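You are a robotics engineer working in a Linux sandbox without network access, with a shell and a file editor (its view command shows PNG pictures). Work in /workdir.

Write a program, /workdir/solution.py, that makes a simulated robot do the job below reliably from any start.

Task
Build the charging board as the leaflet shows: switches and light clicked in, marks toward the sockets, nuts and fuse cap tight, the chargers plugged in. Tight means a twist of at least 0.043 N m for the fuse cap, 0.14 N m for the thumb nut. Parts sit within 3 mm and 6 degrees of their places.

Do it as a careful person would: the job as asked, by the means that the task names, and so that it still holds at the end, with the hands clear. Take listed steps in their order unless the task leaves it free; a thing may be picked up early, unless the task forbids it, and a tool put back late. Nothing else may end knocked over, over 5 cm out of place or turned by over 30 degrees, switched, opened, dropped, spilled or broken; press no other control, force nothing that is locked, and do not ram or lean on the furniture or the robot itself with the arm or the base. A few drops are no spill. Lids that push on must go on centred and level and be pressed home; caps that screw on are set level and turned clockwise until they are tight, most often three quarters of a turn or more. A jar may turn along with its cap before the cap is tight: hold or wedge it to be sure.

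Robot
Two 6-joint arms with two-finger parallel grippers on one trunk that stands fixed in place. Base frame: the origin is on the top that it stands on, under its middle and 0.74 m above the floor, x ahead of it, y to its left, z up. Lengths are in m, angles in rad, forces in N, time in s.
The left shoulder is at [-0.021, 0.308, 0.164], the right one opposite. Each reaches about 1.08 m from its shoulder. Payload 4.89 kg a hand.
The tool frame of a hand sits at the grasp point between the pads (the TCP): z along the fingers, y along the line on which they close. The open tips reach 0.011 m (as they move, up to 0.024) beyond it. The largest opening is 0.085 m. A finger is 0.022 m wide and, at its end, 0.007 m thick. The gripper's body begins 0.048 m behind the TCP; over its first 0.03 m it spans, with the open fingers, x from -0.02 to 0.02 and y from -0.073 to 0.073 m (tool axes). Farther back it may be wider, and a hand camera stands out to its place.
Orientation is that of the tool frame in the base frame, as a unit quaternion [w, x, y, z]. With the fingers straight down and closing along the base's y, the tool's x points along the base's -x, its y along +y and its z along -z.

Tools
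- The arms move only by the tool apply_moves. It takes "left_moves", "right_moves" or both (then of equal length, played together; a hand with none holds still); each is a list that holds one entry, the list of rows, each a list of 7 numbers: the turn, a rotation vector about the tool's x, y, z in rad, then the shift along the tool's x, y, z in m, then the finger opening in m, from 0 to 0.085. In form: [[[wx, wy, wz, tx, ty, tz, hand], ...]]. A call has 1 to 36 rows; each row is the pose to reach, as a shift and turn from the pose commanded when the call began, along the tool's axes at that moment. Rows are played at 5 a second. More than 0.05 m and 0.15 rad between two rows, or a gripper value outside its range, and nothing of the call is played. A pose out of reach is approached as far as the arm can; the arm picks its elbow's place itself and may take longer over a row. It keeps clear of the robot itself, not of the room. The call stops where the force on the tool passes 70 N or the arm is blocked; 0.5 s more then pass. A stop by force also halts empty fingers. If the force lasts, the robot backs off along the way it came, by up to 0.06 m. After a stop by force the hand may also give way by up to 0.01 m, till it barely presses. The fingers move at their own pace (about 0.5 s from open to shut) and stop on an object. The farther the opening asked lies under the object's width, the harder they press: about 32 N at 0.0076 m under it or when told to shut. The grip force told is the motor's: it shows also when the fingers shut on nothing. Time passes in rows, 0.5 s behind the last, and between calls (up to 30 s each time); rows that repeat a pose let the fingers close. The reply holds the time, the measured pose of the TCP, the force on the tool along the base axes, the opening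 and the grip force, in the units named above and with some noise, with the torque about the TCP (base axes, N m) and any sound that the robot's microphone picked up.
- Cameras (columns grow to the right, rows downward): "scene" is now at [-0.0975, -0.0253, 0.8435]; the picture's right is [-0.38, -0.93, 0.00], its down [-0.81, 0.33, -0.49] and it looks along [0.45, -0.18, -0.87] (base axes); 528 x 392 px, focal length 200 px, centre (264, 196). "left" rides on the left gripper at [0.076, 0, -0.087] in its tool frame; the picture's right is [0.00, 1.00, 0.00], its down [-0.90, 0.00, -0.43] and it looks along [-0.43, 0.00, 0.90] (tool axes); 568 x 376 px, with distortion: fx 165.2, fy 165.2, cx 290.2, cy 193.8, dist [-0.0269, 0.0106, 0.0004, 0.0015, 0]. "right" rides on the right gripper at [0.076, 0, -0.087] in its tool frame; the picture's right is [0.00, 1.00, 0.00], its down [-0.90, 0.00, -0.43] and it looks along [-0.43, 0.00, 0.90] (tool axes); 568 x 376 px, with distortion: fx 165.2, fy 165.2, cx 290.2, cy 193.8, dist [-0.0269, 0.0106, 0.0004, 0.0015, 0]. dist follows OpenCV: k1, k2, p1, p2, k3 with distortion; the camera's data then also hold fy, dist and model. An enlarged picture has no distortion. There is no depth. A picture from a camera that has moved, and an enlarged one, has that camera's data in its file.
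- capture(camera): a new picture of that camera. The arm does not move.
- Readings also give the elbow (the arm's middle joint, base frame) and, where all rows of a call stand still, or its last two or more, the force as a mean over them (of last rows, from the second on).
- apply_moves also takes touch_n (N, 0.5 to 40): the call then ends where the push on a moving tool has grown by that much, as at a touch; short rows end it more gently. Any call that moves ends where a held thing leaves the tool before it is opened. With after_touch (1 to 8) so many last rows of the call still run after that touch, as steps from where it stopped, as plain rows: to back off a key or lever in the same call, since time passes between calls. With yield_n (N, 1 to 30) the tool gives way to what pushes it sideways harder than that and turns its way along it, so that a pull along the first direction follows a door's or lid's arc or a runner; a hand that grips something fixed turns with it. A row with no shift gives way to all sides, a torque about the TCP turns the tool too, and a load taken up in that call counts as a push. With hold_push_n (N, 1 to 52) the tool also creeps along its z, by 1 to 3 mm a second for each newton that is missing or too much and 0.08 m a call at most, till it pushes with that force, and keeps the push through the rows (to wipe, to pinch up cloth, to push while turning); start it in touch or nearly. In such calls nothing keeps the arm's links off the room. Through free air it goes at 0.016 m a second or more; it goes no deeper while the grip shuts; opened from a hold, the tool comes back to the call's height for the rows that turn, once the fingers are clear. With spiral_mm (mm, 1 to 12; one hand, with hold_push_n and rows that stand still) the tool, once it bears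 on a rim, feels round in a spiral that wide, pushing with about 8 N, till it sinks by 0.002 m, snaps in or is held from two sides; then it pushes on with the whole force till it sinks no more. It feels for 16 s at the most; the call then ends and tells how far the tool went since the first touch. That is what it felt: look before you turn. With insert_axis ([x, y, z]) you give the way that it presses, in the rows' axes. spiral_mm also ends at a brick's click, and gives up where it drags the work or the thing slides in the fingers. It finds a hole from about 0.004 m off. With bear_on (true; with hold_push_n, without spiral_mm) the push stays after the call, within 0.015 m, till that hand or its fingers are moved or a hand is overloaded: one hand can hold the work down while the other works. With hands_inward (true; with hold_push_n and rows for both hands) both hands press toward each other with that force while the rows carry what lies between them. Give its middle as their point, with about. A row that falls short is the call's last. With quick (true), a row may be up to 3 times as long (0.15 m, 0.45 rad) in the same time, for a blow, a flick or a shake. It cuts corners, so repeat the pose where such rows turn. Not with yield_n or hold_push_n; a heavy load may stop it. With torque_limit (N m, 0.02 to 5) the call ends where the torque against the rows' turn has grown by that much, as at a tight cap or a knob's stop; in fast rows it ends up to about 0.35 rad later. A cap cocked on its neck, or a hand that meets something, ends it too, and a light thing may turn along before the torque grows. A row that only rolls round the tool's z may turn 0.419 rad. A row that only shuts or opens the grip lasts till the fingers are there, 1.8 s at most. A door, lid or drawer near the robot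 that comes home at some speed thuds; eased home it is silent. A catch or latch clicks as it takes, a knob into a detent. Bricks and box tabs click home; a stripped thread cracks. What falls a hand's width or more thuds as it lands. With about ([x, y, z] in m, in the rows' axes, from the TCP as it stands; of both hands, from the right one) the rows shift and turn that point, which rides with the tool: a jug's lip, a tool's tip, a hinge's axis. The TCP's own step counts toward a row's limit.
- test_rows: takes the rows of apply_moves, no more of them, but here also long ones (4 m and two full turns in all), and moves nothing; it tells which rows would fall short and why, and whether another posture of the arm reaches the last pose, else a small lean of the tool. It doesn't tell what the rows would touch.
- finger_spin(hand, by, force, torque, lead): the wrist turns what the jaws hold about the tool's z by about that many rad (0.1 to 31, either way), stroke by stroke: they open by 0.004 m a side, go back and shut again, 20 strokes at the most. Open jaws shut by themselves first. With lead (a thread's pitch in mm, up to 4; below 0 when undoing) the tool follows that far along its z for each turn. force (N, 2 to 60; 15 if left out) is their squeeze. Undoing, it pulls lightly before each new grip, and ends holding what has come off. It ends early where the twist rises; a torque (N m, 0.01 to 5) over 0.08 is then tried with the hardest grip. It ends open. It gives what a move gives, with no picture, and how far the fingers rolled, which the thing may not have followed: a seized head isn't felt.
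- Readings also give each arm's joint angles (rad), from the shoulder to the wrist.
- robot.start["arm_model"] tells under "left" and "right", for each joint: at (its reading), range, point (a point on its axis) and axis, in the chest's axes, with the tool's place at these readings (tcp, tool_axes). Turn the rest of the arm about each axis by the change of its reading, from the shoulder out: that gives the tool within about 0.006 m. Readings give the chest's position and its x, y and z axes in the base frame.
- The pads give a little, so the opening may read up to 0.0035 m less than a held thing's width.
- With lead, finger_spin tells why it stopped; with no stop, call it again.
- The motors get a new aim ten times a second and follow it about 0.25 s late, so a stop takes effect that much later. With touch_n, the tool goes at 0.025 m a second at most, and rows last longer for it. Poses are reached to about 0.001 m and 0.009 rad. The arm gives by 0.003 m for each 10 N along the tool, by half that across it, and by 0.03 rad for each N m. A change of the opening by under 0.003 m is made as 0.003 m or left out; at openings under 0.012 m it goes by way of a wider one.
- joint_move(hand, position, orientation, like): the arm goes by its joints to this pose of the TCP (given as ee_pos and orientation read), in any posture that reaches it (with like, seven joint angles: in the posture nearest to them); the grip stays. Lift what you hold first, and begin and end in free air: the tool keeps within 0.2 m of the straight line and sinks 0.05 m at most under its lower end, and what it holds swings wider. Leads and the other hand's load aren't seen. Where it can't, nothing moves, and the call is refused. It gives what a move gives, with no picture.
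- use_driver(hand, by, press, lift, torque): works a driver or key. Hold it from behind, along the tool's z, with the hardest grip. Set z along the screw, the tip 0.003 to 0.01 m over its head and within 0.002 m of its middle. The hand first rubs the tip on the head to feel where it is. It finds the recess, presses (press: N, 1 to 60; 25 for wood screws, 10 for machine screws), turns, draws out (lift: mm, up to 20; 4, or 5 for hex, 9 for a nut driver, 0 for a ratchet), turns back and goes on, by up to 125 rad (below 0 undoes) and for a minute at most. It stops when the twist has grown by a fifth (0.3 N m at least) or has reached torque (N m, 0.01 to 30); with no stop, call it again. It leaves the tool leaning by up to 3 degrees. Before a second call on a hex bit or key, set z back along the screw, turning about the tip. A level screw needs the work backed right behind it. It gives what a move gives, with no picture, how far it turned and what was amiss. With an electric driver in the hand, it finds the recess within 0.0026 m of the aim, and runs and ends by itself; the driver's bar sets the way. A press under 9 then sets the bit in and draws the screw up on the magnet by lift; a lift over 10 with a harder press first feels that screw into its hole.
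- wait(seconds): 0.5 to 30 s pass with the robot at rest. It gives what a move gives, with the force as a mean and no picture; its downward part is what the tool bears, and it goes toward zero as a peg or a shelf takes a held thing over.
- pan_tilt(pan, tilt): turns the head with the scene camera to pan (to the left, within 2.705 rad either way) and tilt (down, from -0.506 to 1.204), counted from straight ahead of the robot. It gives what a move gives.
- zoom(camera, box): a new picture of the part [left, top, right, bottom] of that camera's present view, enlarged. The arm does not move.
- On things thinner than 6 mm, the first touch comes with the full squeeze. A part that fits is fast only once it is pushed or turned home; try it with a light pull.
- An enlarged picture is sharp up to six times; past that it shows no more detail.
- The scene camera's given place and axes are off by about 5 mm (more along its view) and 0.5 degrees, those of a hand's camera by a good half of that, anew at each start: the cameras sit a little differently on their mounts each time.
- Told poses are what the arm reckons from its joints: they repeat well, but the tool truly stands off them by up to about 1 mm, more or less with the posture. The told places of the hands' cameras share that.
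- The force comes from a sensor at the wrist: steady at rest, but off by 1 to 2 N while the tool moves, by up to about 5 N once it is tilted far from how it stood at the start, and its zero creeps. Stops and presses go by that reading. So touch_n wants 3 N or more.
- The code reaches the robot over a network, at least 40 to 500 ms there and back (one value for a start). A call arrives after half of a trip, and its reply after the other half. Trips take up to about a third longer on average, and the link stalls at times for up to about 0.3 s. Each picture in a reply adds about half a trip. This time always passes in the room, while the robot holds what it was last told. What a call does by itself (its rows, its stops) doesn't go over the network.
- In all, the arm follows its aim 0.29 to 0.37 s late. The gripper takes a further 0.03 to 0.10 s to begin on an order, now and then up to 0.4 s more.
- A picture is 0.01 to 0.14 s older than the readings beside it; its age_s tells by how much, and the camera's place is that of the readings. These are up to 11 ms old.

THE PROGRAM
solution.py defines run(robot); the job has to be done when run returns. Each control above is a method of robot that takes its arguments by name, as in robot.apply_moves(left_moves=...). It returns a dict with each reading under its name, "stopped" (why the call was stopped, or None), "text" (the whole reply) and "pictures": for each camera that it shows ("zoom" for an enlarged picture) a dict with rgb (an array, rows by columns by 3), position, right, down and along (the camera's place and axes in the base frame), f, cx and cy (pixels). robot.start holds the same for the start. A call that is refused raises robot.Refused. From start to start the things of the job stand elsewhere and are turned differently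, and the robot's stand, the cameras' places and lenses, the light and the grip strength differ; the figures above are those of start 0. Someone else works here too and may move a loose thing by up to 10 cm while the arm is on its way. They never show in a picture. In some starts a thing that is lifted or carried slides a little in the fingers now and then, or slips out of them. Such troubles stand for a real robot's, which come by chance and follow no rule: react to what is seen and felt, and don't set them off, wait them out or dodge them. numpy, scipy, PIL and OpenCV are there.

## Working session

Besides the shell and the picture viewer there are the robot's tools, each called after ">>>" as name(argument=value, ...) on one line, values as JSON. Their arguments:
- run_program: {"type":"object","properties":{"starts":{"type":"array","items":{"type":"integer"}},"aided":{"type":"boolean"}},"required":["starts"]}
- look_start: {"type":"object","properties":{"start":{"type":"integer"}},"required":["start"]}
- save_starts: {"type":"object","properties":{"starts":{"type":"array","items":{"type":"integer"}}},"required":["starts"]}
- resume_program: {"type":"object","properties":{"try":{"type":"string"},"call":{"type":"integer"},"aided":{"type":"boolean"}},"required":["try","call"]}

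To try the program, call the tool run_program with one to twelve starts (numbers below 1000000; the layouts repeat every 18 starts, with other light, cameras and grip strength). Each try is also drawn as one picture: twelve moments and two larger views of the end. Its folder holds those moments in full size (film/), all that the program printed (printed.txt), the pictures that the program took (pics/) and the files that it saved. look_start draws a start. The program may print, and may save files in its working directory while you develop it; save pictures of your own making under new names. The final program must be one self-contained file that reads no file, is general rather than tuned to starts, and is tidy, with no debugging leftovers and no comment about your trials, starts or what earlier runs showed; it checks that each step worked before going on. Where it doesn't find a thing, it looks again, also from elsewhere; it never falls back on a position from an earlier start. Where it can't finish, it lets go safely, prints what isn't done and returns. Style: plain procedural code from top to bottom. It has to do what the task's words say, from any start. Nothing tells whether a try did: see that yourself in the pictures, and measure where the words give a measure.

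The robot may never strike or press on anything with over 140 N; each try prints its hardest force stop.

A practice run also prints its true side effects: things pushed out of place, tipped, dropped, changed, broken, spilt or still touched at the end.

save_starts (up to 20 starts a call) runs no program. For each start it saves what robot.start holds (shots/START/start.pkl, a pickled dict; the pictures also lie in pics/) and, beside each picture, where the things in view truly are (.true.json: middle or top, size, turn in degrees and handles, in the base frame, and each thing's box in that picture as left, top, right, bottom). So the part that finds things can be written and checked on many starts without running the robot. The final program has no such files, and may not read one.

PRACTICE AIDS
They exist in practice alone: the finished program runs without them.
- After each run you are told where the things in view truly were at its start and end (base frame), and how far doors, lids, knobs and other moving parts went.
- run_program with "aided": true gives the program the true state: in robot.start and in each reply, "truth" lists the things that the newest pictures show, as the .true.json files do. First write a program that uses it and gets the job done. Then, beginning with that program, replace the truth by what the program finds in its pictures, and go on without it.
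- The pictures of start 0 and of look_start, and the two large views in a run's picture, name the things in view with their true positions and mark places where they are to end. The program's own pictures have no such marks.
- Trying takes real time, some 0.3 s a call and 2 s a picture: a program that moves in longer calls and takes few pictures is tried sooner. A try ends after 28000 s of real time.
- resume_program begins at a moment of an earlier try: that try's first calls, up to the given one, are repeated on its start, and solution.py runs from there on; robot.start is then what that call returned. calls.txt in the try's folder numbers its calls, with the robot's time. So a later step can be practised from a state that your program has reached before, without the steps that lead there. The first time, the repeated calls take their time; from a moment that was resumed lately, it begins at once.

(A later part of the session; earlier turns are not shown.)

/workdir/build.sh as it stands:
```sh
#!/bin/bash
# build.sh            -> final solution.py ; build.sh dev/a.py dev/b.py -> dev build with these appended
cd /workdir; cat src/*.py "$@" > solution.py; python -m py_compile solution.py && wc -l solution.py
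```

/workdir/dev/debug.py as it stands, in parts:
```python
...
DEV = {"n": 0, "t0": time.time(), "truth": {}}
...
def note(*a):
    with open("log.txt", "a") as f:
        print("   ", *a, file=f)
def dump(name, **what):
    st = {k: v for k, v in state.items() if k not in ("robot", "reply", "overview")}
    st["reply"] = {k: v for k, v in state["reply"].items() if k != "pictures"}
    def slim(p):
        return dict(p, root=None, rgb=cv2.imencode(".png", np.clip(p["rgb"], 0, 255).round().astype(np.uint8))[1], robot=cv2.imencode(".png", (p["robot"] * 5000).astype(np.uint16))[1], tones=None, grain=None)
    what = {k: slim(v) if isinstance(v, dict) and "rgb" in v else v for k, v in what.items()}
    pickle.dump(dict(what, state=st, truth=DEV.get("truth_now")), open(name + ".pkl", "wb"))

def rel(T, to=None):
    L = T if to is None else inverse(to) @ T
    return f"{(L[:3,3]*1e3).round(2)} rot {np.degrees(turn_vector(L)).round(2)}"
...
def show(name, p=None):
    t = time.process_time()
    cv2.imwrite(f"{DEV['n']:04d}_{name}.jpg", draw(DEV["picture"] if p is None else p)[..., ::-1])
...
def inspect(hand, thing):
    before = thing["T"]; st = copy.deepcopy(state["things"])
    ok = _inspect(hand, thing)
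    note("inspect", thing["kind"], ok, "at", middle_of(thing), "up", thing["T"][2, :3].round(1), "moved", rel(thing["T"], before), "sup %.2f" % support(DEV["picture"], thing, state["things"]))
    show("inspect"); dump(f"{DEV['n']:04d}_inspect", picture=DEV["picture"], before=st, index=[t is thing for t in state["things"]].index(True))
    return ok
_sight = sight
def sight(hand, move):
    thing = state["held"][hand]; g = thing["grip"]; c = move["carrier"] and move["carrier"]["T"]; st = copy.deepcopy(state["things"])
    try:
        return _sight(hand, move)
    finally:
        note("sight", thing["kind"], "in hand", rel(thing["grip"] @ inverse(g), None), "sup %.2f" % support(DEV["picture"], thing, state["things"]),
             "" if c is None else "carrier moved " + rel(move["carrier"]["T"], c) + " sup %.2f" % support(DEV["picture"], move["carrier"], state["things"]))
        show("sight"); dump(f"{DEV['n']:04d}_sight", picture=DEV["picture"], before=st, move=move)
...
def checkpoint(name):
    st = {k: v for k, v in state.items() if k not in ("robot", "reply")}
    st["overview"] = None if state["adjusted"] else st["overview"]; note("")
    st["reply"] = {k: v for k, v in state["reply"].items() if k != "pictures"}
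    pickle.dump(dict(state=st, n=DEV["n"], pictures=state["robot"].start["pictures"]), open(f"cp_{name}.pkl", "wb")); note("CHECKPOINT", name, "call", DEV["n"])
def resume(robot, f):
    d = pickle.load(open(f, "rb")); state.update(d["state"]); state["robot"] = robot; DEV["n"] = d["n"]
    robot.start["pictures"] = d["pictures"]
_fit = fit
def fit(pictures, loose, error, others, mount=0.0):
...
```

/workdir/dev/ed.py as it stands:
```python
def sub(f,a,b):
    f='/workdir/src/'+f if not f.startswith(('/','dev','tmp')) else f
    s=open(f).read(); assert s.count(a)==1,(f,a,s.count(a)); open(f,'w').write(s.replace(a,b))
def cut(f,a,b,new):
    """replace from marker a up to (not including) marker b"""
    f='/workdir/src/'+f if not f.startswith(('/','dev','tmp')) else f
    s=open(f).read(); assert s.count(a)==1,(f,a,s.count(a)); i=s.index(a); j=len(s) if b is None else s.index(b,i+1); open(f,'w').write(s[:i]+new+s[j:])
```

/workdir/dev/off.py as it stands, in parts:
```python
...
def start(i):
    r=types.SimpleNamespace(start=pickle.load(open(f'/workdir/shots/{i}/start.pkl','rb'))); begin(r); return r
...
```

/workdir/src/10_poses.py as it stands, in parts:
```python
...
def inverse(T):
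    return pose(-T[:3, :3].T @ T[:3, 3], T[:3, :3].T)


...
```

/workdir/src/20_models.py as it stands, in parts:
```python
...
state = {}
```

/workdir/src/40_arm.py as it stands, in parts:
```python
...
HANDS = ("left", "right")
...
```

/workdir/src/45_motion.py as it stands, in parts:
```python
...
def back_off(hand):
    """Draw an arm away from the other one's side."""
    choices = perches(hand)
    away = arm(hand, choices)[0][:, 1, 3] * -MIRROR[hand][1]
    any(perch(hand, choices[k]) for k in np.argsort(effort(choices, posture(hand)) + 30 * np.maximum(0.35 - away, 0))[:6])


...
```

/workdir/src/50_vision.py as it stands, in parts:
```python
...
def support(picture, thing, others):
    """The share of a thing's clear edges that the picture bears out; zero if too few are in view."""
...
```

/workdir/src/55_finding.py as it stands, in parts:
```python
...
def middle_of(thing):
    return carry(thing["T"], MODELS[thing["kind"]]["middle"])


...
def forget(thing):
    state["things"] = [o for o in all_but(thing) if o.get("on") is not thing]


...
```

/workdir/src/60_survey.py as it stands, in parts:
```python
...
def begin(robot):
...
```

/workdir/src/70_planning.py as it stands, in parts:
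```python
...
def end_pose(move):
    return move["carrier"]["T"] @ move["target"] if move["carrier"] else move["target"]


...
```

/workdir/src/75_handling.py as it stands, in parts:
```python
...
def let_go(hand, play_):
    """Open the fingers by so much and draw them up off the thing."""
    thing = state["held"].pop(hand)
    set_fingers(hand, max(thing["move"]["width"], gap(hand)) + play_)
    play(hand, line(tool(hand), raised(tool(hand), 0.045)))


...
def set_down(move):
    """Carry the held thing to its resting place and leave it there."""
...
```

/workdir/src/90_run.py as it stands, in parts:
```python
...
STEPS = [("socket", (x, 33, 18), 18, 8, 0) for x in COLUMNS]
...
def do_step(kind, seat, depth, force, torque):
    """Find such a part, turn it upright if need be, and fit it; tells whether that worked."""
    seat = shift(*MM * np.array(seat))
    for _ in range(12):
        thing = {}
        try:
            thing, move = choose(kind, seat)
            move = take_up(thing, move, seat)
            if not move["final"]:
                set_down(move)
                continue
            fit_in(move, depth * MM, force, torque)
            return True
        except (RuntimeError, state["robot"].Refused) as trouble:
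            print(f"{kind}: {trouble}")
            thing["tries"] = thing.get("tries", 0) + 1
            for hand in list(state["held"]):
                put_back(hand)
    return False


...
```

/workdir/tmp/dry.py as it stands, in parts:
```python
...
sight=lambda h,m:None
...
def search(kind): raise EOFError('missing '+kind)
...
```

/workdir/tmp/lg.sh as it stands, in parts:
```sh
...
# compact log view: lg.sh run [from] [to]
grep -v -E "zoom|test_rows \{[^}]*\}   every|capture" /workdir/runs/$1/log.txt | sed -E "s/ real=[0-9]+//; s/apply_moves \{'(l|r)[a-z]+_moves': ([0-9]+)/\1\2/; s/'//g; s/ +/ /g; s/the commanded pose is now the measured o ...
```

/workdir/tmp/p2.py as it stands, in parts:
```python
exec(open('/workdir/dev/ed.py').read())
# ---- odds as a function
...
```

```bash
cd /workdir && cat > tmp/p3.py <<'EOF'
exec(open('/workdir/dev/ed.py').read())
sub('90_run.py','''                set_down(move)
                continue''','''                set_down(move)
                thing["tries"] = thing.get("tries", 0) - 1
                continue''')
sub('dev/debug.py','''    before = thing["T"]; st = copy.deepcopy(state["things"])
    ok''','''    before = thing["T"]; st = copy.deepcopy(state["things"]); DEV["picture"] = None
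    ok''')
sub('dev/debug.py','''def sight(hand, move):
    thing''','''def sight(hand, move):
    thing''')
s=open('/workdir/dev/debug.py').read()
s+='''
def true_near(thing):
    c = [t for t in DEV.get("truth_now") or [] if t["name"].split()[-1] in thing["kind"] or t["name"].split()[0] in thing["kind"]]
    if not c: return ""
    t = min(c, key=lambda t: np.linalg.norm(t["centre"] - middle_of(thing)))
    return f"TRUE d={((t['centre'] - middle_of(thing)) * 1e3).round(1)} z={t['foot_top_z']} tilt={t['tilt']}"
_proud = standing_proud
def standing_proud(hand, thing, seat):
    r = _proud(hand, thing, seat)
    note("proud", thing["kind"], r and round(r * 1e3, 1), "sup %.2f" % support(DEV["picture"], thing, state["things"]), true_near(thing))
    show("done"); dump(f"{DEV['n']:04d}_done", picture=DEV["picture"], index=[t is thing for t in state["things"]].index(True), seat=seat)
    return r
_press = press
def press(hand, force, **options):
    r = _press(hand, force, **options); m = state["held"][hand]["move"]
    note("off", rel(state["held"][hand]["T"], end_pose(m)))
    return r
_lower = lower
def lower(hand, goal, touch=5.0):
    r = _lower(hand, goal, touch)
    if hand in state["held"] and state["reply"]["stopped"]:
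        note("off", rel(state["held"][hand]["T"], end_pose(state["held"][hand]["move"])))
    return r
_take_up = take_up
def take_up(thing, move, seat):
    m = _take_up(thing, move, seat)
    note("took", thing["kind"], "in hand", rel(thing["grip"] @ inverse(m["grip"])), "sup %.2f" % support(DEV["picture"], thing, state["things"]), true_near(thing))
    show("took"); dump(f"{DEV['n']:04d}_took", picture=DEV["picture"])
    return m
_find_missing = find_missing
def find_missing(picture, tries):
    n = list(state["things"]); _find_missing(picture, tries)
    if picture["camera"] != "scene":
        note("found", [(t["kind"], middle_of(t).round(3).tolist()) for t in state["things"] if not any(t is o for o in n)])
        show("wide", picture); dump(f"{DEV['n']:04d}_wide", picture=picture, before=n)
_print = print
def print(*a, **k):
    _print(*a, **k)
    if not k: note("PRINT", *a)
_do_step = do_step
def do_step(*step):
    i = STEPS.index(step); note("STEP", i, step); checkpoint(str(i))
    try:
        return _do_step(*step)
    except Exception:
        note("CRASH", traceback.format_exc()); raise
'''
s=s.replace('''    st["overview"] = None if state["adjusted"] else st["overview"]; note("")
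''','''    st["overview"] = dict(st["overview"], rgb=None, root=None, tones=None, grain=None, robot=st["overview"]["robot"].astype(np.float16)) if state["adjusted"] else st["overview"]
''').replace('''    robot.start["pictures"] = d["pictures"]
''','''    robot.start["pictures"] = d["pictures"]; state["overview"]["robot"] = np.float32(state["overview"]["robot"])
''')
open('/workdir/dev/debug.py','w').write(s)
EOF
python tmp/p3.py; cat > dev/e7.py <<'EOF'
def run(robot):
    begin(robot)
    search("base")
    for step in STEPS:
        try:
            do_step(*step)
        except Exception as e:
            print("crash", repr(e))
            for hand in list(state["held"]):
                thing = state["held"][hand]; let_go(hand, 0.01); forget(thing)
    for hand in HANDS:
        back_off(hand)
EOF
./build.sh dev/debug.py dev/e7.py; cat tmp/b1.txt tmp/b2.txt | grep -v "fuse cap  " | grep -A3 -E "^(1|2|3|15|16|17) "; ls tmp/st; df -h /workdir | tail -1; du -sh runs
export OMP_NUM_THREADS=1 OPENBLAS_NUM_THREADS=1; (sleep 60; ps aux --sort=-%cpu | head -8 | cut -c1-200 > tmp/ps.txt) > /dev/null 2>&1 &
(sleep 30; nice python tmp/dry.py 1 2 3 4 5 6 7 8 9 10 11 12 13 14 15 16 17 > tmp/dry.txt 2>&1) > /dev/null 2>&1 &
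```

```text
2032 solution.py
15 34.8 rej 2 missing {}
0.jpg
0.pkl
10.jpg
10.pkl
11.jpg
11.pkl
12.jpg
12.pkl
13.jpg
13.pkl
14.jpg
14.pkl
15.jpg
15.pkl
4.jpg
4.pkl
5.jpg
5.pkl
6.jpg
6.pkl
7.jpg
7.pkl
8.jpg
8.pkl
9.jpg
9.pkl
/dev/vda        252G  3.0G   79G   4% /
1.4G	runs
```

>>> run_program(starts=[0,9,4], aided=true)

```text
start 0: the program ran to its end; ended at 2885 s after 1419 calls; force stops 0; side effects: none; picture: runs/018_start0/film.png
truly, at the start (base frame, m): charging board base middle [0.365, -0.344, 0.026], turned -45.0 degrees; socket module middle [0.052, -0.138, 0.015], turned -174.0 degrees; socket module middle [0.158, -0.352, 0.015], turned -29.0 degrees; socket module middle [0.2, -0.199, 0.015], turned -44.0 degrees; socket module middle [0.401, 0.077, 0.015], turned -58.0 degrees; board cover middle [0.488, -0.205, 0.011], turned -47.0 degrees; fuse middle [0.523, -0.504, 0.017], turned -39.0 degrees; small switch middle [0.262, -0.4, 0.011], turned 94.0 degrees; small switch middle [0.212, -0.02, 0.011], turned 30.0 degrees; small switch middle [0.305, -0.024, 0.011], turned 60.0 degrees; small switch middle [0.246, -0.116, 0.011], turned 49.0 degrees; main switch middle [0.102, -0.226, 0.017], turned 100.0 degrees; pilot light middle [0.693, -0.33, 0.007], turned -102.0 degrees; thumb nut middle [0.503, -0.559, 0.009], turned 123.0 degrees; thumb nut middle [0.381, -0.501, 0.009], turned 57.0 degrees; fuse cap middle [0.647, -0.394, 0.01], turned 29.0 degrees
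truly, at the end (base frame, m): charging board base middle [0.363, -0.344, 0.026], turned -44.0 degrees; socket module middle [0.342, -0.278, 0.033], turned -44.0 degrees; socket module middle [0.158, -0.352, 0.015], turned -29.0 degrees; socket module middle [0.192, -0.205, 0.015], turned -44.0 degrees; socket module middle [0.401, 0.077, 0.015], turned -58.0 degrees; board cover middle [0.483, -0.204, 0.011], turned -48.0 degrees; fuse middle [0.302, -0.24, 0.045], turned 16.0 degrees; small switch middle [0.293, -0.328, 0.035], turned -44.0 degrees; small switch middle [0.212, -0.02, 0.011], turned 30.0 degrees; small switch middle [0.305, -0.024, 0.011], turned 60.0 degrees; small switch middle [0.336, -0.37, 0.035], turned -44.0 degrees; main switch middle [0.256, -0.292, 0.035], turned -44.0 degrees; pilot light middle [0.69, -0.325, 0.007], turned 168.0 degrees; thumb nut middle [0.503, -0.559, 0.009], turned 123.0 degrees; thumb nut middle [0.251, -0.23, 0.053], turned -101.0 degrees; fuse cap middle [0.303, -0.24, 0.055], turned 74.0 degrees
e charger is not where it was seen
white charger: the white charger is not where it was seen
white charger: the white charger is not where it was seen
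white charger: the white charger is not where it was seen
white charger: the white charger is not where it was seen
white charger: the white charger is not where it was seen
white charger: the white charger is not where it was seen
white charger: the white charger is not where it was seen
white charger: the white charger is not where it was seen
white charger: the white charger is not where it was seen
white charger: the white charger is not where it was seen
white charger: the white charger is not where it was seen
black charger: the black charger is not where it was seen
black charger: the black charger is not where it was seen
black charger: the rack is not where it was seen
black charger: the rack is not where it was seen
black charger: the rack is not where it was seen
black charger: the resting place is taken
black charger: the rack is not where it was seen
black charger: the rack is not where it was seen
black charger: the resting place is taken
black charger: the rack is not where it was seen
black charger: the rack is not where it was seen
black charger: the rack is not where it was seen
black charger: the rack is not where it was seen
black charger: the rack is not where it was seen
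black charger: the rack is not where it was seen
black charger: the rack is not where it was seen
black charger: the rack is not where it was seen
black charger: the rack is not where it was seen
black charger: the rack is not where it was seen
black charger: the rack is not where it was seen
black charger: the rack is not where it was seen
black charger: the rack is not where it was seen
black charger: the rack is not where it was seen
white charger: the white charger is not where it was seen
white charger: the white charger is not where it was seen
white charger: the white charger is not where it was seen
white charger: the white charger is not where it was seen
white charger: the white charger is not where it was seen
white charger: the white charger is not where it was seen
white charger: the white charger is not where it was seen
white charger: the white charger is not where it was seen
white charger: the white charger is not where it was seen
white charger: the white charger is not where it was seen
white charger: the white charger is not where it was seen
white charger: the white charger is not where it was seen

start 9: the program ran to its end; ended at 2639 s after 1222 calls; force stops 0; side effects: none; picture: runs/018_start9/film.png
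truly, at the start (base frame, m): charging board base middle [0.376, 0.338, 0.026], turned -134.0 degrees; socket module middle [0.281, 0.476, 0.015], turned -29.0 degrees; socket module middle [0.376, 0.649, 0.015], turned 117.0 degrees; socket module middle [0.688, 0.466, 0.015], turned 115.0 degrees; socket module middle [0.669, 0.579, 0.015], turned -114.0 degrees; board cover middle [0.518, 0.224, 0.011], turned -133.0 degrees; fuse middle [0.238, 0.168, 0.017], turned -153.0 degrees; small switch middle [0.389, 0.528, 0.011], turned 102.0 degrees; small switch middle [0.467, 0.571, 0.011], turned -55.0 degrees; small switch middle [0.781, 0.393, 0.011], turned 105.0 degrees; small switch middle [0.574, 0.448, 0.011], turned -46.0 degrees; main switch middle [0.28, 0.571, 0.017], turned 45.0 degrees; pilot light middle [0.174, 0.195, 0.007], turned -20.0 degrees; thumb nut middle [0.027, 0.109, 0.009], turned 125.0 degrees; thumb nut middle [0.239, 0.396, 0.009], turned -167.0 degrees; fuse cap middle [0.171, 0.3, 0.01], turned -126.0 degrees
truly, at the end (base frame, m): charging board base middle [0.374, 0.338, 0.026], turned -134.0 degrees; socket module middle [0.441, 0.359, 0.033], turned -134.0 degrees; socket module middle [0.399, 0.316, 0.033], turned -134.0 degrees; socket module middle [0.357, 0.273, 0.033], turned -134.0 degrees; socket module middle [0.315, 0.23, 0.033], turned -134.0 degrees; board cover middle [0.521, 0.224, 0.011], turned -134.0 degrees; small switch middle [0.348, 0.365, 0.035], turned -134.0 degrees; small switch middle [0.461, 0.543, 0.011], turned -65.0 degrees; small switch middle [0.39, 0.408, 0.035], turned -134.0 degrees; small switch middle [0.587, 0.464, 0.011], turned 32.0 degrees; main switch middle [0.426, 0.445,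 0.035], turned -134.0 degrees; thumb nut middle [0.261, 0.227, 0.053], turned -151.0 degrees; thumb nut middle [0.488, 0.45, 0.053], turned -179.0 degrees; fuse cap middle [0.478, 0.398, 0.055], turned -77.0 degrees; phone charger middle [0.315, 0.23, 0.054], turned -134.0 degrees; phone charger middle [0.225, 0.011, 0.036], turned 135.0 degrees
all switch is not where it was seen
small switch: the small switch is not where it was seen
small switch: the small switch is not where it was seen
small switch: the small switch is not where it was seen
small switch: the small switch is not where it was seen
small switch: the small switch is not where it was seen
small switch: the small switch is not where it was seen
small switch: the small switch is not where it was seen
small switch: the small switch is not where it was seen
small switch: the small switch is not where it was seen
small switch: the small switch is not where it was seen
small switch: the small switch is not where it was seen
small switch: the small switch is not where it was seen
small switch: the small switch is not where it was seen
small switch: the small switch is not where it was seen
small switch: the small switch is not where it was seen
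small switch: the small switch is not where it was seen
small switch: the small switch is not where it was seen
small switch: the small switch is not where it was seen
cover: the base is not where it was seen
cover: the base is not where it was seen
cover: the base is not where it was seen
cover: the base is not where it was seen
cover: the base is not where it was seen
cover: the base is not where it was seen
cover: the base is not where it was seen
cover: the base is not where it was seen
cover: the base is not where it was seen
cover: the base is not where it was seen
cover: the base is not where it was seen
cover: the base is not where it was seen
fuse cap: the resting place is taken
fuse cap: the resting place is taken
fuse cap: the resting place is taken
fuse cap: the resting place is taken
black charger: the black charger is not where it was seen
black charger: the resting place is taken
black charger: the resting place is taken
black charger: the rack is not where it was seen
black charger: the resting place is taken
black charger: the resting place is taken
black charger: the resting place is taken
black charger: the rack is not where it was seen
black charger: the rack is not where it was seen
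black charger: the rack is not where it was seen
black charger: the resting place is taken
black charger: the resting place is taken
black charger: the resting place is taken
black charger: the resting place is taken
black charger: the resting place is taken
black charger: the resting place is taken
black charger: the resting place is taken
black charger: the black charger is not where it was seen

start 4: the program ran to its end; ended at 2108 s after 1038 calls; force stops 0; side effects: none; picture: runs/018_start4/film.png
truly, at the start (base frame, m): charging board base middle [0.364, -0.346, 0.026], turned -47.0 degrees; socket module middle [0.118, -0.118, 0.015], turned 117.0 degrees; socket module middle [-0.006, -0.287, 0.015], turned -67.0 degrees; socket module middle [0.23, -0.109, 0.015], turned -41.0 degrees; socket module middle [0.164, -0.181, 0.015], turned -136.0 degrees; board cover middle [0.509, -0.201, 0.011], turned -44.0 degrees; small switch middle [0.357, -0.05, 0.011], turned 54.0 degrees; small switch middle [0.16, -0.031, 0.011], turned -2.0 degrees; small switch middle [0.101, -0.252, 0.011], turned -75.0 degrees; small switch middle [0.068, -0.061, 0.011], turned 142.0 degrees; main switch middle [0.302, 0.058, 0.017], turned 98.0 degrees; pilot light middle [0.682, -0.405, 0.007], turned -104.0 degrees; thumb nut middle [0.489, -0.56, 0.009], turned 64.0 degrees; thumb nut middle [0.537, -0.711, 0.009], turned 55.0 degrees; fuse cap middle [0.272, -0.479, 0.01], turned -135.0 degrees; phone charger middle [0.586, -0.448, 0.021], turned -26.0 degrees
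truly, at the end (base frame, m): charging board base middle [0.355, -0.351, 0.026], turned -44.0 degrees; socket module middle [0.421, -0.368, 0.033], turned -44.0 degrees; socket module middle [0.464, -0.41, 0.033], turned -43.0 degrees; socket module middle [0.377, -0.327, 0.033], turned -44.0 degrees; socket module middle [0.334, -0.285, 0.033], turned -43.0 degrees; board cover middle [0.506, -0.208, 0.011], turned -43.0 degrees; fuse middle [0.544, -0.517, 0.016], turned -100.0 degrees; small switch middle [0.372, -0.419, 0.035], turned -44.0 degrees; small switch middle [0.328, -0.377, 0.035], turned -44.0 degrees; small switch middle [0.285, -0.336, 0.035], turned -44.0 degrees; main switch middle [0.247, -0.3, 0.035], turned -43.0 degrees; pilot light middle [0.209, -0.275, 0.036], turned -103.0 degrees; thumb nut middle [0.241, -0.238, 0.053], turned 142.0 degrees; thumb nut middle [0.466, -0.463, 0.053], turned 69.0 degrees; fuse cap middle [0.293, -0.247, 0.055], turned -121.0 degrees; phone charger middle [0.294, -0.294, 0.066], turned -44.0 degrees
small switch: the small switch is not where it was seen
small switch: the small switch is not where it was seen
small switch: the small switch is not where it was seen
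small switch: the small switch is not where it was seen
small switch: the small switch is not where it was seen
small switch: the small switch is not where it was seen
small switch: the fingers missed the small switch
small switch: the small switch is not where it was seen
cover: the base is not where it was seen
cover: the base is not where it was seen
cover: the base is not where it was seen
cover: the base is not where it was seen
cover: the base is not where it was seen
cover: the base is not where it was seen
cover: the base is not where it was seen
cover: the base is not where it was seen
cover: the base is not where it was seen
cover: the left arm did not arrive: stopped in row 5 (left hand): the held thing left the tool; the commanded pose is now the measured one
cover: the base is not where it was seen
cover: the base is not where it was seen
fuse: the fuse does not go in
fuse: the fingers missed the fuse
fuse: the fingers missed the fuse
fuse: the fingers missed the fuse
fuse: the fingers missed the fuse
fuse: the fingers missed the fuse
fuse: the fingers missed the fuse
fuse: the fingers missed the fuse
fuse: the fingers missed the fuse
fuse: the fingers missed the fuse
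fuse: the fingers missed the fuse
fuse: the fingers missed the fuse
white charger: the white charger has slipped out
white charger: the white charger is not where it was seen
crash LookupError('no white charger is to be found')
```

```bash
cd /workdir; cat tmp/ps.txt | head -5; cat tmp/dry.txt | cut -c1-170 | head -70; grep -E "finger_spin" runs/018_*/log.txt | cut -c1-560 | sed -E 's/ real=[0-9]+//; s/runs.018_//' | head -20
```

```text
USER       PID %CPU %MEM    VSZ   RSS TTY      STAT START   TIME COMMAND
layout 1
  done {'plan': 11, 'travel': 4, 'picks': 29, 'left': 6, 'right': 23} rows s 494.6
layout 2
   plan small switch [ 0.071 -0.3    0.011] 0.6s None
   plan small switch [ 0.071 -0.3    0.011] 0.6s None
   no plan
   FAILED ('small switch', (120, -37, 18), 18, 25, 0)
  done {'plan': 11, 'travel': 4, 'picks': 30, 'left': 9, 'right': 21} rows s 522.4
layout 3
   plan socket [ 0.16  -0.351  0.015] 1.4s None
   plan socket [ 0.16  -0.351  0.015] 1.4s None
   plan socket [ 0.16  -0.351  0.015] 1.3s None
   plan socket [ 0.16  -0.351  0.015] 1.4s None
   no plan
   FAILED ('socket', (120, 33, 18), 18, 8, 0)
black charger: the right arm finds no way
black charger: the right arm finds no way
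black charger: the right arm finds no way
black charger: the right arm finds no way
black charger: the right arm finds no way
black charger: the right arm finds no way
black charger: the right arm finds no way
black charger: the right arm finds no way
black charger: the right arm finds no way
black charger: the right arm finds no way
   FAILED ('black charger', (60, 33, 48), 22, 30, 0)
  done {'plan': 21, 'travel': 62, 'picks': 40, 'left': 11, 'right': 29} rows s 665.8
layout 4
  done {'plan': 11, 'travel': 5, 'picks': 32, 'left': 14, 'right': 18} rows s 564.2
layout 5
   plan black charger [ 0.723 -0.595  0.021] 0.5s None
   no plan
   FAILED ('black charger', (60, 33, 48), 22, 30, 0)
  done {'plan': 8, 'travel': 5, 'picks': 27, 'left': 9, 'right': 18} rows s 493.0
layout 6
  done {'plan': 7, 'travel': 4, 'picks': 29, 'left': 8, 'right': 21} rows s 521.0
layout 7
   plan socket [ 0.225 -0.373  0.015] 0.0s None
   plan socket [ 0.156 -0.254  0.015] 0.0s None
   plan socket [ 0.077 -0.088  0.015] 0.0s None
   plan socket [ 0.249 -0.023  0.015] 0.0s None
   no plan
   FAILED ('socket', (-60, 33, 18), 18, 8, 0)
  done {'plan': 9, 'travel': 4, 'picks': 28, 'left': 2, 'right': 26} rows s 486.0
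layout 8
socket: the left arm finds no way
  done {'plan': 11, 'travel': 9, 'picks': 31, 'left': 10, 'right': 21} rows s 556.0
layout 9
   travel right [0.298 0.555 0.027] 58.5s
   missing socket
   FAILED ('socket', (120, 33, 18), 18, 8, 0)
   missing main switch
   FAILED ('main switch', (-112, -37, 18), 18, 25, 0)
  done {'plan': 12, 'travel': 62, 'picks': 31, 'left': 28, 'right': 3} rows s 519.2
layout 10
  done {'plan': 9, 'travel': 4, 'picks': 31, 'left': 10, 'right': 21} rows s 533.4
layout 11
socket: the left arm finds no way
socket: the left arm finds no way
socket: the left arm finds no way
socket: the left arm finds no way
socket: the left arm finds no way
socket: the left arm finds no way
socket: the left arm finds no way
socket: the left arm finds no way
socket: the left arm finds no way
socket: the left arm finds no way
   plan small switch [ 0.078 -0.067  0.011] 0.6s None
   plan small switch [ 0.078 -0.067  0.011] 0.7s None
   plan small switch [ 0.078 -0.067  0.011] 0.7s None
start0/log.txt:[780] t=1512.9 finger_spin {'hand': 'right', 'by': 12.0, 'force': 20.0, 'torque': 0.2, 'lead': 1.0} p=[ 0.2533 -0.2288  0.0861] F=[-0.1, 1.1, 0.7] M=[-0.19, -0.02, -0.03] o=0.0321 g=0.0  fingers rolled: 12.008 | strokes: 5
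start0/log.txt:[781] t=1560.7 finger_spin {'hand': 'right', 'by': 12.0, 'force': 20.0, 'torque': 0.2, 'lead': 1.0} p=[ 0.2519 -0.2295  0.0838] F=[0.5, 1.1, 1.8] M=[-0.17, 0.07, -0.03] o=0.0321 g=0.0  fingers rolled: 12.008 | strokes: 5
start0/log.txt:[782] t=1610.2 finger_spin {'hand': 'right', 'by': 12.0, 'force': 20.0, 'torque': 0.2, 'lead': 1.0} p=[ 0.2515 -0.2302  0.0857] F=[0.6, 0.4, 1.8] M=[-0.05, 0.11, -0.03] o=0.0 g=25.5 STOP the grip shut on nothing fingers rolled: 10.647 | strokes: 4 | stopped: the grip shut on nothing
start0/log.txt:[930] t=1888.8 finger_spin {'hand': 'right', 'by': 12.0, 'force': 20.0, 'torque': 0.07, 'lead': 1.0} p=[ 0.3026 -0.2398  0.0765] F=[1.0, 0.1, 1.2] M=[-0.04, 0.13, -0.02] o=0.0356 g=0.0  fingers rolled: 12.008 | strokes: 6
start0/log.txt:[931] t=1901.7 finger_spin {'hand': 'right', 'by': 12.0, 'force': 20.0, 'torque': 0.07, 'lead': 1.0} p=[ 0.3026 -0.2398  0.0765] F=[0.7, 0.3, 1.7] M=[-0.07, 0.09, -0.04] o=0.0356 g=0.1 STOP the twist at the wrist rose to the torque asked for fingers rolled: 0.262 | strokes: 2 | stopped: the twist at the wrist rose to the torque asked for
start4/log.txt:[576] t=991.0 finger_spin {'hand': 'right', 'by': 12.0, 'force': 20.0, 'torque': 0.2, 'lead': 1.0} p=[ 0.2576 -0.2265  0.0833] F=[0.7, 0.6, 0.4] M=[-0.09, 0.07, -0.01] o=0.0328 g=0.1  fingers rolled: 12.008 | strokes: 5
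start4/log.txt:[577] t=1040.6 finger_spin {'hand': 'right', 'by': 12.0, 'force': 20.0, 'torque': 0.2, 'lead': 1.0} p=[ 0.2572 -0.2267  0.081 ] F=[1.1, 1.6, 0.4] M=[-0.24, 0.15, 0.01] o=0.0328 g=0.0  fingers rolled: 12.008 | strokes: 5
start4/log.txt:[578] t=1089.6 finger_spin {'hand': 'right', 'by': 12.0, 'force': 20.0, 'torque': 0.2, 'lead': 1.0} p=[ 0.2562 -0.2274  0.0783] F=[1.0, 1.0, 1.1] M=[-0.13, 0.15, -0.03] o=0.0328 g=0.0  fingers rolled: 12.008 | strokes: 5
start4/log.txt:[579] t=1114.4 finger_spin {'hand': 'right', 'by': 12.0, 'force': 20.0, 'torque': 0.2, 'lead': 1.0} p=[ 0.256  -0.2275  0.0781] F=[0.2, 1.0, -0.1] M=[-0.15, 0.03, -0.02] o=0.0332 g=0.1 STOP the twist at the wrist rose to the torque asked for fingers rolled: 2.129 | strokes: 3 | stopped: the twist at the wrist rose to the torque asked for
start4/log.txt:[598] t=1182.0 finger_spin {'hand': 'right', 'by': 12.0, 'force': 20.0, 'torque': 0.2, 'lead': 1.0} p=[ 0.4689 -0.4639  0.0818] F=[1.3, 1.3, -0.1] M=[-0.17, 0.19, 0.0] o=0.032 g=0.0  fingers rolled: 12.008 | strokes: 5
start4/log.txt:[599] t=1231.7 finger_spin {'hand': 'right', 'by': 12.0, 'force': 20.0, 'torque': 0.2, 'lead': 1.0} p=[ 0.4687 -0.4641  0.0791] F=[1.4, 0.5, 0.3] M=[-0.06, 0.18, 0.0] o=0.032 g=0.0  fingers rolled: 12.008 | strokes: 5
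start4/log.txt:[600] t=1279.8 finger_spin {'hand': 'right', 'by': 12.0, 'force': 20.0, 'torque': 0.2, 'lead': 1.0} p=[ 0.4686 -0.4647  0.0769] F=[0.3, 0.9, -0.3] M=[-0.12, 0.05, -0.01] o=0.032 g=0.0  fingers rolled: 12.008 | strokes: 5
start4/log.txt:[601] t=1302.5 finger_spin {'hand': 'right', 'by': 12.0, 'force': 20.0, 'torque': 0.2, 'lead': 1.0} p=[ 0.4684 -0.4648  0.0765] F=[-0.3, 1.2, 0.4] M=[-0.16, -0.05, 0.0] o=0.0324 g=0.1 STOP the twist at the wrist rose to the torque asked for fingers rolled: 1.361 | strokes: 3 | stopped: the twist at the wrist rose to the torque asked for
start4/log.txt:[757] t=1593.3 finger_spin {'hand': 'right', 'by': 12.0, 'force': 20.0, 'torque': 0.07, 'lead': 1.0} p=[ 0.2934 -0.2474  0.0751] F=[0.1, 1.0, 0.9] M=[-0.14, 0.01, -0.01] o=0.0356 g=0.0  fingers rolled: 12.008 | strokes: 5
start4/log.txt:[758] t=1614.4 finger_spin {'hand': 'right', 'by': 12.0, 'force': 20.0, 'torque': 0.07, 'lead': 1.0} p=[ 0.2933 -0.2474  0.0748] F=[0.1, 0.1, 1.1] M=[0.0, 0.01, 0.0] o=0.0356 g=0.1 STOP the twist at the wrist rose to the torque asked for fingers rolled: 0.314 | strokes: 2 | stopped: the twist at the wrist rose to the torque asked for
start9/log.txt:[702] t=1282.8 finger_spin {'hand': 'left', 'by': 12.0, 'force': 20.0, 'torque': 0.2, 'lead': 1.0} p=[0.4893 0.4499 0.0817] F=[-0.4, -0.6, -0.1] M=[0.12, -0.03, 0.0] o=0.0323 g=0.1  fingers rolled: 12.008 | strokes: 5
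start9/log.txt:[703] t=1332.5 finger_spin {'hand': 'left', 'by': 12.0, 'force': 20.0, 'torque': 0.2, 'lead': 1.0} p=[0.4889 0.4499 0.08  ] F=[-0.2, 0.1, -0.3] M=[0.02, 0.0, 0.0] o=0.0323 g=0.0  fingers rolled: 12.008 | strokes: 6
start9/log.txt:[704] t=1382.5 finger_spin {'hand': 'left', 'by': 12.0, 'force': 20.0, 'torque': 0.2, 'lead': 1.0} p=[0.4887 0.4499 0.0778] F=[-0.3, -1.1, -0.3] M=[0.18, -0.02, 0.0] o=0.0323 g=0.0  fingers rolled: 12.008 | strokes: 6
start9/log.txt:[705] t=1397.3 finger_spin {'hand': 'left', 'by': 12.0, 'force': 20.0, 'torque': 0.2, 'lead': 1.0} p=[0.4886 0.45   0.0776] F=[0.1, -0.5, -0.7] M=[0.11, 0.02, 0.01] o=0.0323 g=0.1 STOP the twist at the wrist rose to the torque asked for fingers rolled: 1.379 | strokes: 3 | stopped: the twist at the wrist rose to the torque asked for
start9/log.txt:[724] t=1475.4 finger_spin {'hand': 'left', 'by': 12.0, 'force': 20.0, 'torque': 0.2, 'lead': 1.0} p=[0.2622 0.2274 0.0819] F=[-0.5, -0.2, -0.5] M=[0.06, -0.06, 0.03] o=0.0323 g=0.1  fingers rolled: 12.008 | strokes: 6
```

```bash
cd /workdir && cat > tmp/tm.py <<'EOF'
import re,sys,collections
for f in sys.argv[1:]:
    pt=pr=0; S=collections.defaultdict(lambda:[0,0,0])
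    for l in open(f'runs/{f}/log.txt'):
        m=re.match(r'\[(\d+)\] t=([\d.]+) real=(\d+) (\w+)',l)
        if m:
            t,r=float(m[2]),float(m[3]); s=S[m[4]]; s[0]+=1; s[1]+=t-pt; s[2]+=r-pr; pt,pr=t,r
    print(f,{k:[round(x) for x in v] for k,v in S.items()},pt,pr)
EOF
python tmp/tm.py 018_start0 018_start4 018_start9; tail -n +70 tmp/dry.txt | cut -c1-150 | uniq -c; grep -E "STEP|proud|PRINT" runs/018_start4/log.txt | cut -c1-150 | uniq -c
```

```text
018_start0 {'pan_tilt': [1, 2, 2], 'test_rows': [396, 0, 1310], 'apply_moves': [654, 2683, 2825], 'capture': [1, 0, 1], 'zoom': [362, 0, 575], 'finger_spin': [5, 200, 386]} 2884.7 5099.0
018_start4 {'pan_tilt': [3, 8, 12], 'test_rows': [244, 0, 534], 'apply_moves': [524, 1711, 2540], 'capture': [3, 0, 4], 'zoom': [254, 0, 330], 'finger_spin': [10, 389, 779]} 2108.1 4199.0
018_start9 {'pan_tilt': [1, 1, 2], 'test_rows': [301, 0, 674], 'apply_moves': [617, 2258, 3071], 'capture': [1, 0, 1], 'zoom': [292, 0, 440], 'finger_spin': [10, 379, 786]} 2638.9 4974.0
      1    plan small switch [ 0.078 -0.067  0.011] 0.7s None
      1 small switch: the left arm finds no way
      1    plan small switch [ 0.078 -0.067  0.011] 0.6s None
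      1 small switch: the left arm finds no way
      1    plan small switch [ 0.078 -0.067  0.011] 0.7s None
      1    plan small switch [-0.03   0.116  0.007] 0.6s None
      1    no plan
      1    FAILED ('small switch', (60, -37, 18), 18, 25, 0)
      1    plan small switch [ 0.078 -0.067  0.011] 0.7s None
      1    no plan
      1    FAILED ('small switch', (120, -37, 18), 18, 25, 0)
      5 pilot light: the left arm finds no way
      2    plan black charger [ 0.577 -0.404  0.021] 0.5s None
      1    no plan
      1    FAILED ('black charger', (60, 33, 48), 22, 30, 0)
      1   done {'plan': 21, 'travel': 51, 'picks': 32, 'left': 5, 'right': 27} rows s 509.2
      1 layout 12
      1    travel right [0.1   0.257 0.073] 145.1s
      1 socket: the right arm finds no way
      1    travel right [0.1   0.257 0.073] 140.6s
      1 socket: the right arm finds no way
      1    travel right [0.1   0.257 0.073] 131.9s
      1 socket: the right arm finds no way
      1    travel right [0.1   0.257 0.073] 143.8s
      1 socket: the right arm finds no way
      2 small switch: the left arm finds no way
      1    plan small switch [-0.088  0.106  0.007] 0.6s None
      1    no plan
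      1    FAILED ('small switch', (120, -37, 18), 18, 25, 0)
      3 pilot light: the left arm finds no way
      9 thumb nut: the left arm finds no way
     11 fuse: the left arm finds no way
      1    plan fuse [ 0.272 -0.397  0.016] 0.4s None
      1    no plan
      1    FAILED ('fuse', (-115, 33, 33), 16, 4, 0)
      1   done {'plan': 18, 'travel': 635, 'picks': 32, 'left': 10, 'right': 22} rows s 526.4
      1 layout 13
      1   done {'plan': 17, 'travel': 7, 'picks': 34, 'left': 8, 'right': 26} rows s 585.0
      1 layout 14
      1    plan main switch [0.807 0.496 0.017] 0.0s None
      1    no plan
      1    FAILED ('main switch', (-112, -37, 18), 18, 25, 0)
      1    plan small switch [0.508 0.491 0.011] 0.0s None
      1    plan small switch [0.594 0.455 0.011] 0.0s None
      1    plan small switch [0.641 0.378 0.011] 0.0s None
      1    plan small switch [0.679 0.436 0.011] 0.0s None
      1    no plan
      1    FAILED ('small switch', (-60, -37, 18), 18, 25, 0)
      1    plan small switch [0.508 0.491 0.011] 0.0s None
      1    plan small switch [0.641 0.378 0.011] 0.0s None
      1    plan small switch [0.679 0.436 0.011] 0.0s None
      1    no plan
      1    FAILED ('small switch', (0, -37, 18), 18, 25, 0)
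      1    plan pilot light [0.214 0.51  0.007] 0.0s None
      1    no plan
      1    FAILED ('pilot light', (-157, -45, 18), 18, 22, 0)
      1   done {'plan': 5, 'travel': 2, 'picks': 21, 'left': 21, 'right': 0} rows s 365.2
      1 layout 15
      1   done {'plan': 9, 'travel': 10, 'picks': 31, 'left': 8, 'right': 23} rows s 561.0
      1 layout 16
      1    plan fuse [0.155 0.218 0.016] 0.3s None
      1    no plan
      1    FAILED ('fuse', (-115, 33, 33), 16, 4, 0)
      1    travel left [ 0.183 -0.118  0.058] 122.6s
      1 white charger: the left arm finds no way
      1   done {'plan': 10, 'travel': 128, 'picks': 30, 'left': 21, 'right': 9} rows s 535.0
      1 layout 17
      1   done {'plan': 13, 'travel': 8, 'picks': 34, 'left': 24, 'right': 10} rows s 597.4
      1     STEP 0 ('socket', (-60, 33, 18), 18, 8, 0)
      1     proud socket 0.0 sup 0.99 TRUE d=[ 1.  -0.2 -0. ] z=[0.018, 0.048] tilt=0
      1     STEP 1 ('socket', (0, 33, 18), 18, 8, 0)
      1     proud socket -0.0 sup 0.98 TRUE d=[-0.1 -0.5 -0. ] z=[0.018, 0.048] tilt=0
      1     STEP 2 ('socket', (60, 33, 18), 18, 8, 0)
      1     proud socket 0.2 sup 0.91 TRUE d=[ 0.7 -0.8 -0. ] z=[0.018, 0.048] tilt=0
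      1     STEP 3 ('socket', (120, 33, 18), 18, 8, 0)
      1     proud socket 0.6 sup 0.94 TRUE d=[ 0.1 -0.7 -0. ] z=[0.018, 0.048] tilt=0
      1     STEP 4 ('main switch', (-112, -37, 18), 18, 25, 0)
      1     proud main switch -0.3 sup 1.00 TRUE d=[ 0.4 -0.6 -0. ] z=[0.018, 0.052] tilt=0
      1     STEP 5 ('small switch', (-60, -37, 18), 18, 25, 0)
      1     proud small switch -0.2 sup 1.00 TRUE d=[-0.2  0.2 -0. ] z=[0.018, 0.052] tilt=0
      1     STEP 6 ('small switch', (0, -37, 18), 18, 25, 0)
      1     PRINT small switch: the small switch is not where it was seen
      1     proud small switch -0.2 sup 1.00 TRUE d=[ 1.2 -0.6 -0. ] z=[0.018, 0.052] tilt=0
      1     STEP 7 ('small switch', (60, -37, 18), 18, 25, 0)
      5     PRINT small switch: the small switch is not where it was seen
      1     PRINT small switch: the fingers missed the small switch
      1     proud small switch -0.4 sup 1.00 TRUE d=[-0.4 -0.6 -0. ] z=[0.018, 0.052] tilt=0
      1     STEP 8 ('small switch', (120, -37, 18), 18, 25, 0)
      1     PRINT small switch: the small switch is not where it was seen
      1     proud small switch -0.8 sup 1.00 TRUE d=[ 0.4  0.2 -0. ] z=[0.018, 0.052] tilt=0
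      1     STEP 9 ('pilot light', (-157, -45, 18), 18, 22, 0)
      1     proud pilot light 0.3 sup 0.79 TRUE d=[-0.  -0.6  0.6] z=[0.018, 0.053] tilt=1
      1     STEP 10 ('cover', (0, 0, 36), 18, 8, 0)
      9     PRINT cover: the base is not where it was seen
      1     PRINT cover: the left arm did not arrive: stopped in row 5 (left hand): the held thing left the tool; the commanded pose is now the measured one
      2     PRINT cover: the base is not where it was seen
      1     STEP 11 ('thumb nut', (-159, 4, 44), 10, 4, 0.2)
      1     proud thumb nut -0.1 sup 0.84 TRUE d=[0.2 0.5 0.5] z=[0.044, 0.061] tilt=0
      1     STEP 12 ('thumb nut', (159, -4, 44), 10, 4, 0.2)
      1     proud thumb nut -0.1 sup 0.85 TRUE d=[-0.1 -0.5  0.5] z=[0.044, 0.061] tilt=0
      1     STEP 13 ('fuse', (-115, 33, 33), 16, 4, 0)
      1     PRINT fuse: the fuse does not go in
     11     PRINT fuse: the fingers missed the fuse
      1     STEP 14 ('fuse cap', (-115, 33, 44), 14, 4, 0.07)
      1     proud fuse cap 1.1 sup 0.84 TRUE d=[-0.1  0.3  1.5] z=[0.045, 0.064] tilt=0
      1     STEP 15 ('white charger', (-60, 33, 48), 22, 30, 0)
      1     PRINT white charger: the white charger has slipped out
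      1     proud white charger None sup 0.09 TRUE d=[-39.   -8.4  12.1] z=[0.038, 0.095] tilt=75
      1     STEP 16 ('black charger', (0, 33, 48), 22, 30, 0)
      1     proud black charger -1.0 sup 0.63 TRUE d=[-83.1  33.   12.1] z=[0.038, 0.095] tilt=75
      1     STEP 17 ('black charger', (60, 33, 48), 22, 30, 0)
      1     proud black charger 0.3 sup 0.61 TRUE d=[-126.5   73.7   12.1] z=[0.038, 0.095] tilt=75
      1     STEP 18 ('white charger', (120, 33, 48), 22, 30, 0)
      1     PRINT white charger: the white charger is not where it was seen
      1     PRINT crash LookupError('no white charger is to be found')
```

```bash
cd /workdir && for s in 0 9; do grep -E "STEP|proud|PRINT" runs/018_start$s/log.txt | cut -c1-130 | uniq -c; done; grep -c inspect runs/018_*/log.txt
```

```text
      1     STEP 0 ('socket', (-60, 33, 18), 18, 8, 0)
      1     PRINT socket: the views of the board do not agree
      4     PRINT socket: the socket is not where it was seen
      1     PRINT socket: the left arm did not arrive: stopped in row 5 (left hand): the held thing left the tool; the commanded pose is n
      1     proud socket 0.2 sup 0.63 TRUE d=[-0.2  0.6 -0. ] z=[0.018, 0.048] tilt=0
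      1     STEP 1 ('socket', (0, 33, 18), 18, 8, 0)
     12     PRINT socket: no grip is free on the socket
      1     STEP 2 ('socket', (60, 33, 18), 18, 8, 0)
     12     PRINT socket: no grip is free on the socket
      1     STEP 3 ('socket', (120, 33, 18), 18, 8, 0)
     12     PRINT socket: no grip is free on the socket
      1     STEP 4 ('main switch', (-112, -37, 18), 18, 25, 0)
      1     PRINT main switch: the main switch is not where it was seen
      1     proud main switch -0.7 sup 1.00 TRUE d=[-0.6 -0.  -0. ] z=[0.018, 0.052] tilt=0
      1     STEP 5 ('small switch', (-60, -37, 18), 18, 25, 0)
      4     PRINT small switch: the small switch is not where it was seen
      1     proud small switch -0.3 sup 1.00 TRUE d=[ 0.4 -0.2 -0. ] z=[0.018, 0.052] tilt=0
      1     STEP 6 ('small switch', (0, -37, 18), 18, 25, 0)
      1     PRINT small switch: the small switch is not where it was seen
      1     proud small switch -0.5 sup 1.00 TRUE d=[ 0.8  0.4 -0. ] z=[0.018, 0.052] tilt=0
      1     STEP 7 ('small switch', (60, -37, 18), 18, 25, 0)
     12     PRINT small switch: no grip is free on the small switch
      1     STEP 8 ('small switch', (120, -37, 18), 18, 25, 0)
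     12     PRINT small switch: no grip is free on the small switch
      1     STEP 9 ('pilot light', (-157, -45, 18), 18, 22, 0)
      1     PRINT pilot light: the pilot light is not where it was seen
     11     PRINT pilot light: the resting place is taken
      1     STEP 10 ('cover', (0, 0, 36), 18, 8, 0)
      3     PRINT cover: the base is not where it was seen
      1     PRINT cover: the cover is not where it was seen
      6     PRINT cover: the base is not where it was seen
      1     PRINT cover: the right arm did not arrive: stopped in row 5 (right hand): the held thing left the tool; the commanded pose is 
      1     PRINT cover: the base is not where it was seen
      1     STEP 11 ('thumb nut', (-159, 4, 44), 10, 4, 0.2)
      2     PRINT thumb nut: the thumb nut is not where it was seen
      1     proud thumb nut -4.4 sup 0.19 TRUE d=[-1.5 -1.4  0.5] z=[0.045, 0.062] tilt=0
      1     STEP 12 ('thumb nut', (159, -4, 44), 10, 4, 0.2)
     12     PRINT thumb nut: the thumb nut is not where it was seen
      1     STEP 13 ('fuse', (-115, 33, 33), 16, 4, 0)
      1     PRINT fuse: the fuse is not where it was seen
      1     proud fuse -1.2 sup 0.77 TRUE d=[-0.1  0.2 -0.5] z=[0.032, 0.057] tilt=0
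      1     STEP 14 ('fuse cap', (-115, 33, 44), 14, 4, 0.07)
      1     PRINT fuse cap: the fuse cap is not where it was seen
      1     proud fuse cap 1.2 sup 0.80 TRUE d=[ 1.  -0.5  1.5] z=[0.045, 0.064] tilt=0
      1     STEP 15 ('white charger', (-60, 33, 48), 22, 30, 0)
     12     PRINT white charger: the white charger is not where it was seen
      1     STEP 16 ('black charger', (0, 33, 48), 22, 30, 0)
      2     PRINT black charger: the black charger is not where it was seen
      3     PRINT black charger: the rack is not where it was seen
      1     PRINT black charger: the resting place is taken
      2     PRINT black charger: the rack is not where it was seen
      1     PRINT black charger: the resting place is taken
      2     PRINT black charger: the rack is not where it was seen
      1     STEP 17 ('black charger', (60, 33, 48), 22, 30, 0)
     12     PRINT black charger: the rack is not where it was seen
      1     STEP 18 ('white charger', (120, 33, 48), 22, 30, 0)
     12     PRINT white charger: the white charger is not where it was seen
      1     STEP 0 ('socket', (-60, 33, 18), 18, 8, 0)
      1     proud socket 0.4 sup 0.97 TRUE d=[ 0.9  1.4 -0. ] z=[0.018, 0.048] tilt=0
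      1     STEP 1 ('socket', (0, 33, 18), 18, 8, 0)
      1     proud socket 0.0 sup 0.97 TRUE d=[ 0.4  0.4 -0. ] z=[0.018, 0.048] tilt=0
      1     STEP 2 ('socket', (60, 33, 18), 18, 8, 0)
      1     proud socket 0.2 sup 0.83 TRUE d=[ 1.1 -0.3 -0. ] z=[0.018, 0.048] tilt=0
      1     STEP 3 ('socket', (120, 33, 18), 18, 8, 0)
      1     proud socket 0.1 sup 0.97 TRUE d=[ 0.5 -0.1 -0. ] z=[0.018, 0.048] tilt=0
      1     STEP 4 ('main switch', (-112, -37, 18), 18, 25, 0)
      1     proud main switch -0.8 sup 0.93 TRUE d=[ 1.1  0.2 -0. ] z=[0.018, 0.052] tilt=0
      1     STEP 5 ('small switch', (-60, -37, 18), 18, 25, 0)
      1     PRINT small switch: the fingers missed the small switch
      2     PRINT small switch: the small switch is not where it was seen
      1     PRINT small switch: the resting place is taken
      1     PRINT small switch: the small switch is not where it was seen
      2     PRINT small switch: the resting place is taken
      1     proud small switch -0.7 sup 0.92 TRUE d=[ 0.4 -0.6 -0. ] z=[0.018, 0.052] tilt=0
      1     STEP 6 ('small switch', (0, -37, 18), 18, 25, 0)
      1     proud small switch -1.5 sup 0.40 TRUE d=[ 0.4 -0.3 -0. ] z=[0.018, 0.052] tilt=0
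      1     STEP 7 ('small switch', (60, -37, 18), 18, 25, 0)
     12     PRINT small switch: the small switch is not where it was seen
      1     STEP 8 ('small switch', (120, -37, 18), 18, 25, 0)
     12     PRINT small switch: the small switch is not where it was seen
      1     STEP 9 ('pilot light', (-157, -45, 18), 18, 22, 0)
      1     proud pilot light 0.4 sup 0.95 TRUE d=[ 0.3  0.4 -0.5] z=[0.018, 0.053] tilt=1
      1     STEP 10 ('cover', (0, 0, 36), 18, 8, 0)
     12     PRINT cover: the base is not where it was seen
      1     STEP 11 ('thumb nut', (-159, 4, 44), 10, 4, 0.2)
      1     proud thumb nut -1.9 sup 0.32 TRUE d=[0.3 0.7 0.5] z=[0.044, 0.061] tilt=0
      1     STEP 12 ('thumb nut', (159, -4, 44), 10, 4, 0.2)
      1     proud thumb nut -0.8 sup 0.89 TRUE d=[ 0.6 -0.1  0.5] z=[0.044, 0.061] tilt=0
      1     STEP 13 ('fuse', (-115, 33, 33), 16, 4, 0)
      1     proud fuse -0.9 sup 0.80 TRUE d=[ 0.  -0.3 -0.5] z=[0.032, 0.057] tilt=0
      1     STEP 14 ('fuse cap', (-115, 33, 44), 14, 4, 0.07)
      4     PRINT fuse cap: the resting place is taken
      1     proud fuse cap 1.1 sup 0.88 TRUE d=[ 0.4 -0.4  1.5] z=[0.045, 0.064] tilt=0
      1     STEP 15 ('white charger', (-60, 33, 48), 22, 30, 0)
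      1     proud white charger 0.1 sup 0.66 
      1     STEP 16 ('black charger', (0, 33, 48), 22, 30, 0)
      1     PRINT black charger: the black charger is not where it was seen
      2     PRINT black charger: the resting place is taken
      1     PRINT black charger: the rack is not where it was seen
      3     PRINT black charger: the resting place is taken
      3     PRINT black charger: the rack is not where it was seen
      1     STEP 17 ('black charger', (60, 33, 48), 22, 30, 0)
      7     PRINT black charger: the resting place is taken
      1     PRINT black charger: the black charger is not where it was seen
      1     proud black charger -1.5 sup 0.43 
      1     STEP 18 ('white charger', (120, 33, 48), 22, 30, 0)
      1     proud white charger 0.5 sup 0.31 
runs/018_start0/log.txt:174
runs/018_start4/log.txt:66
runs/018_start9/log.txt:110
```

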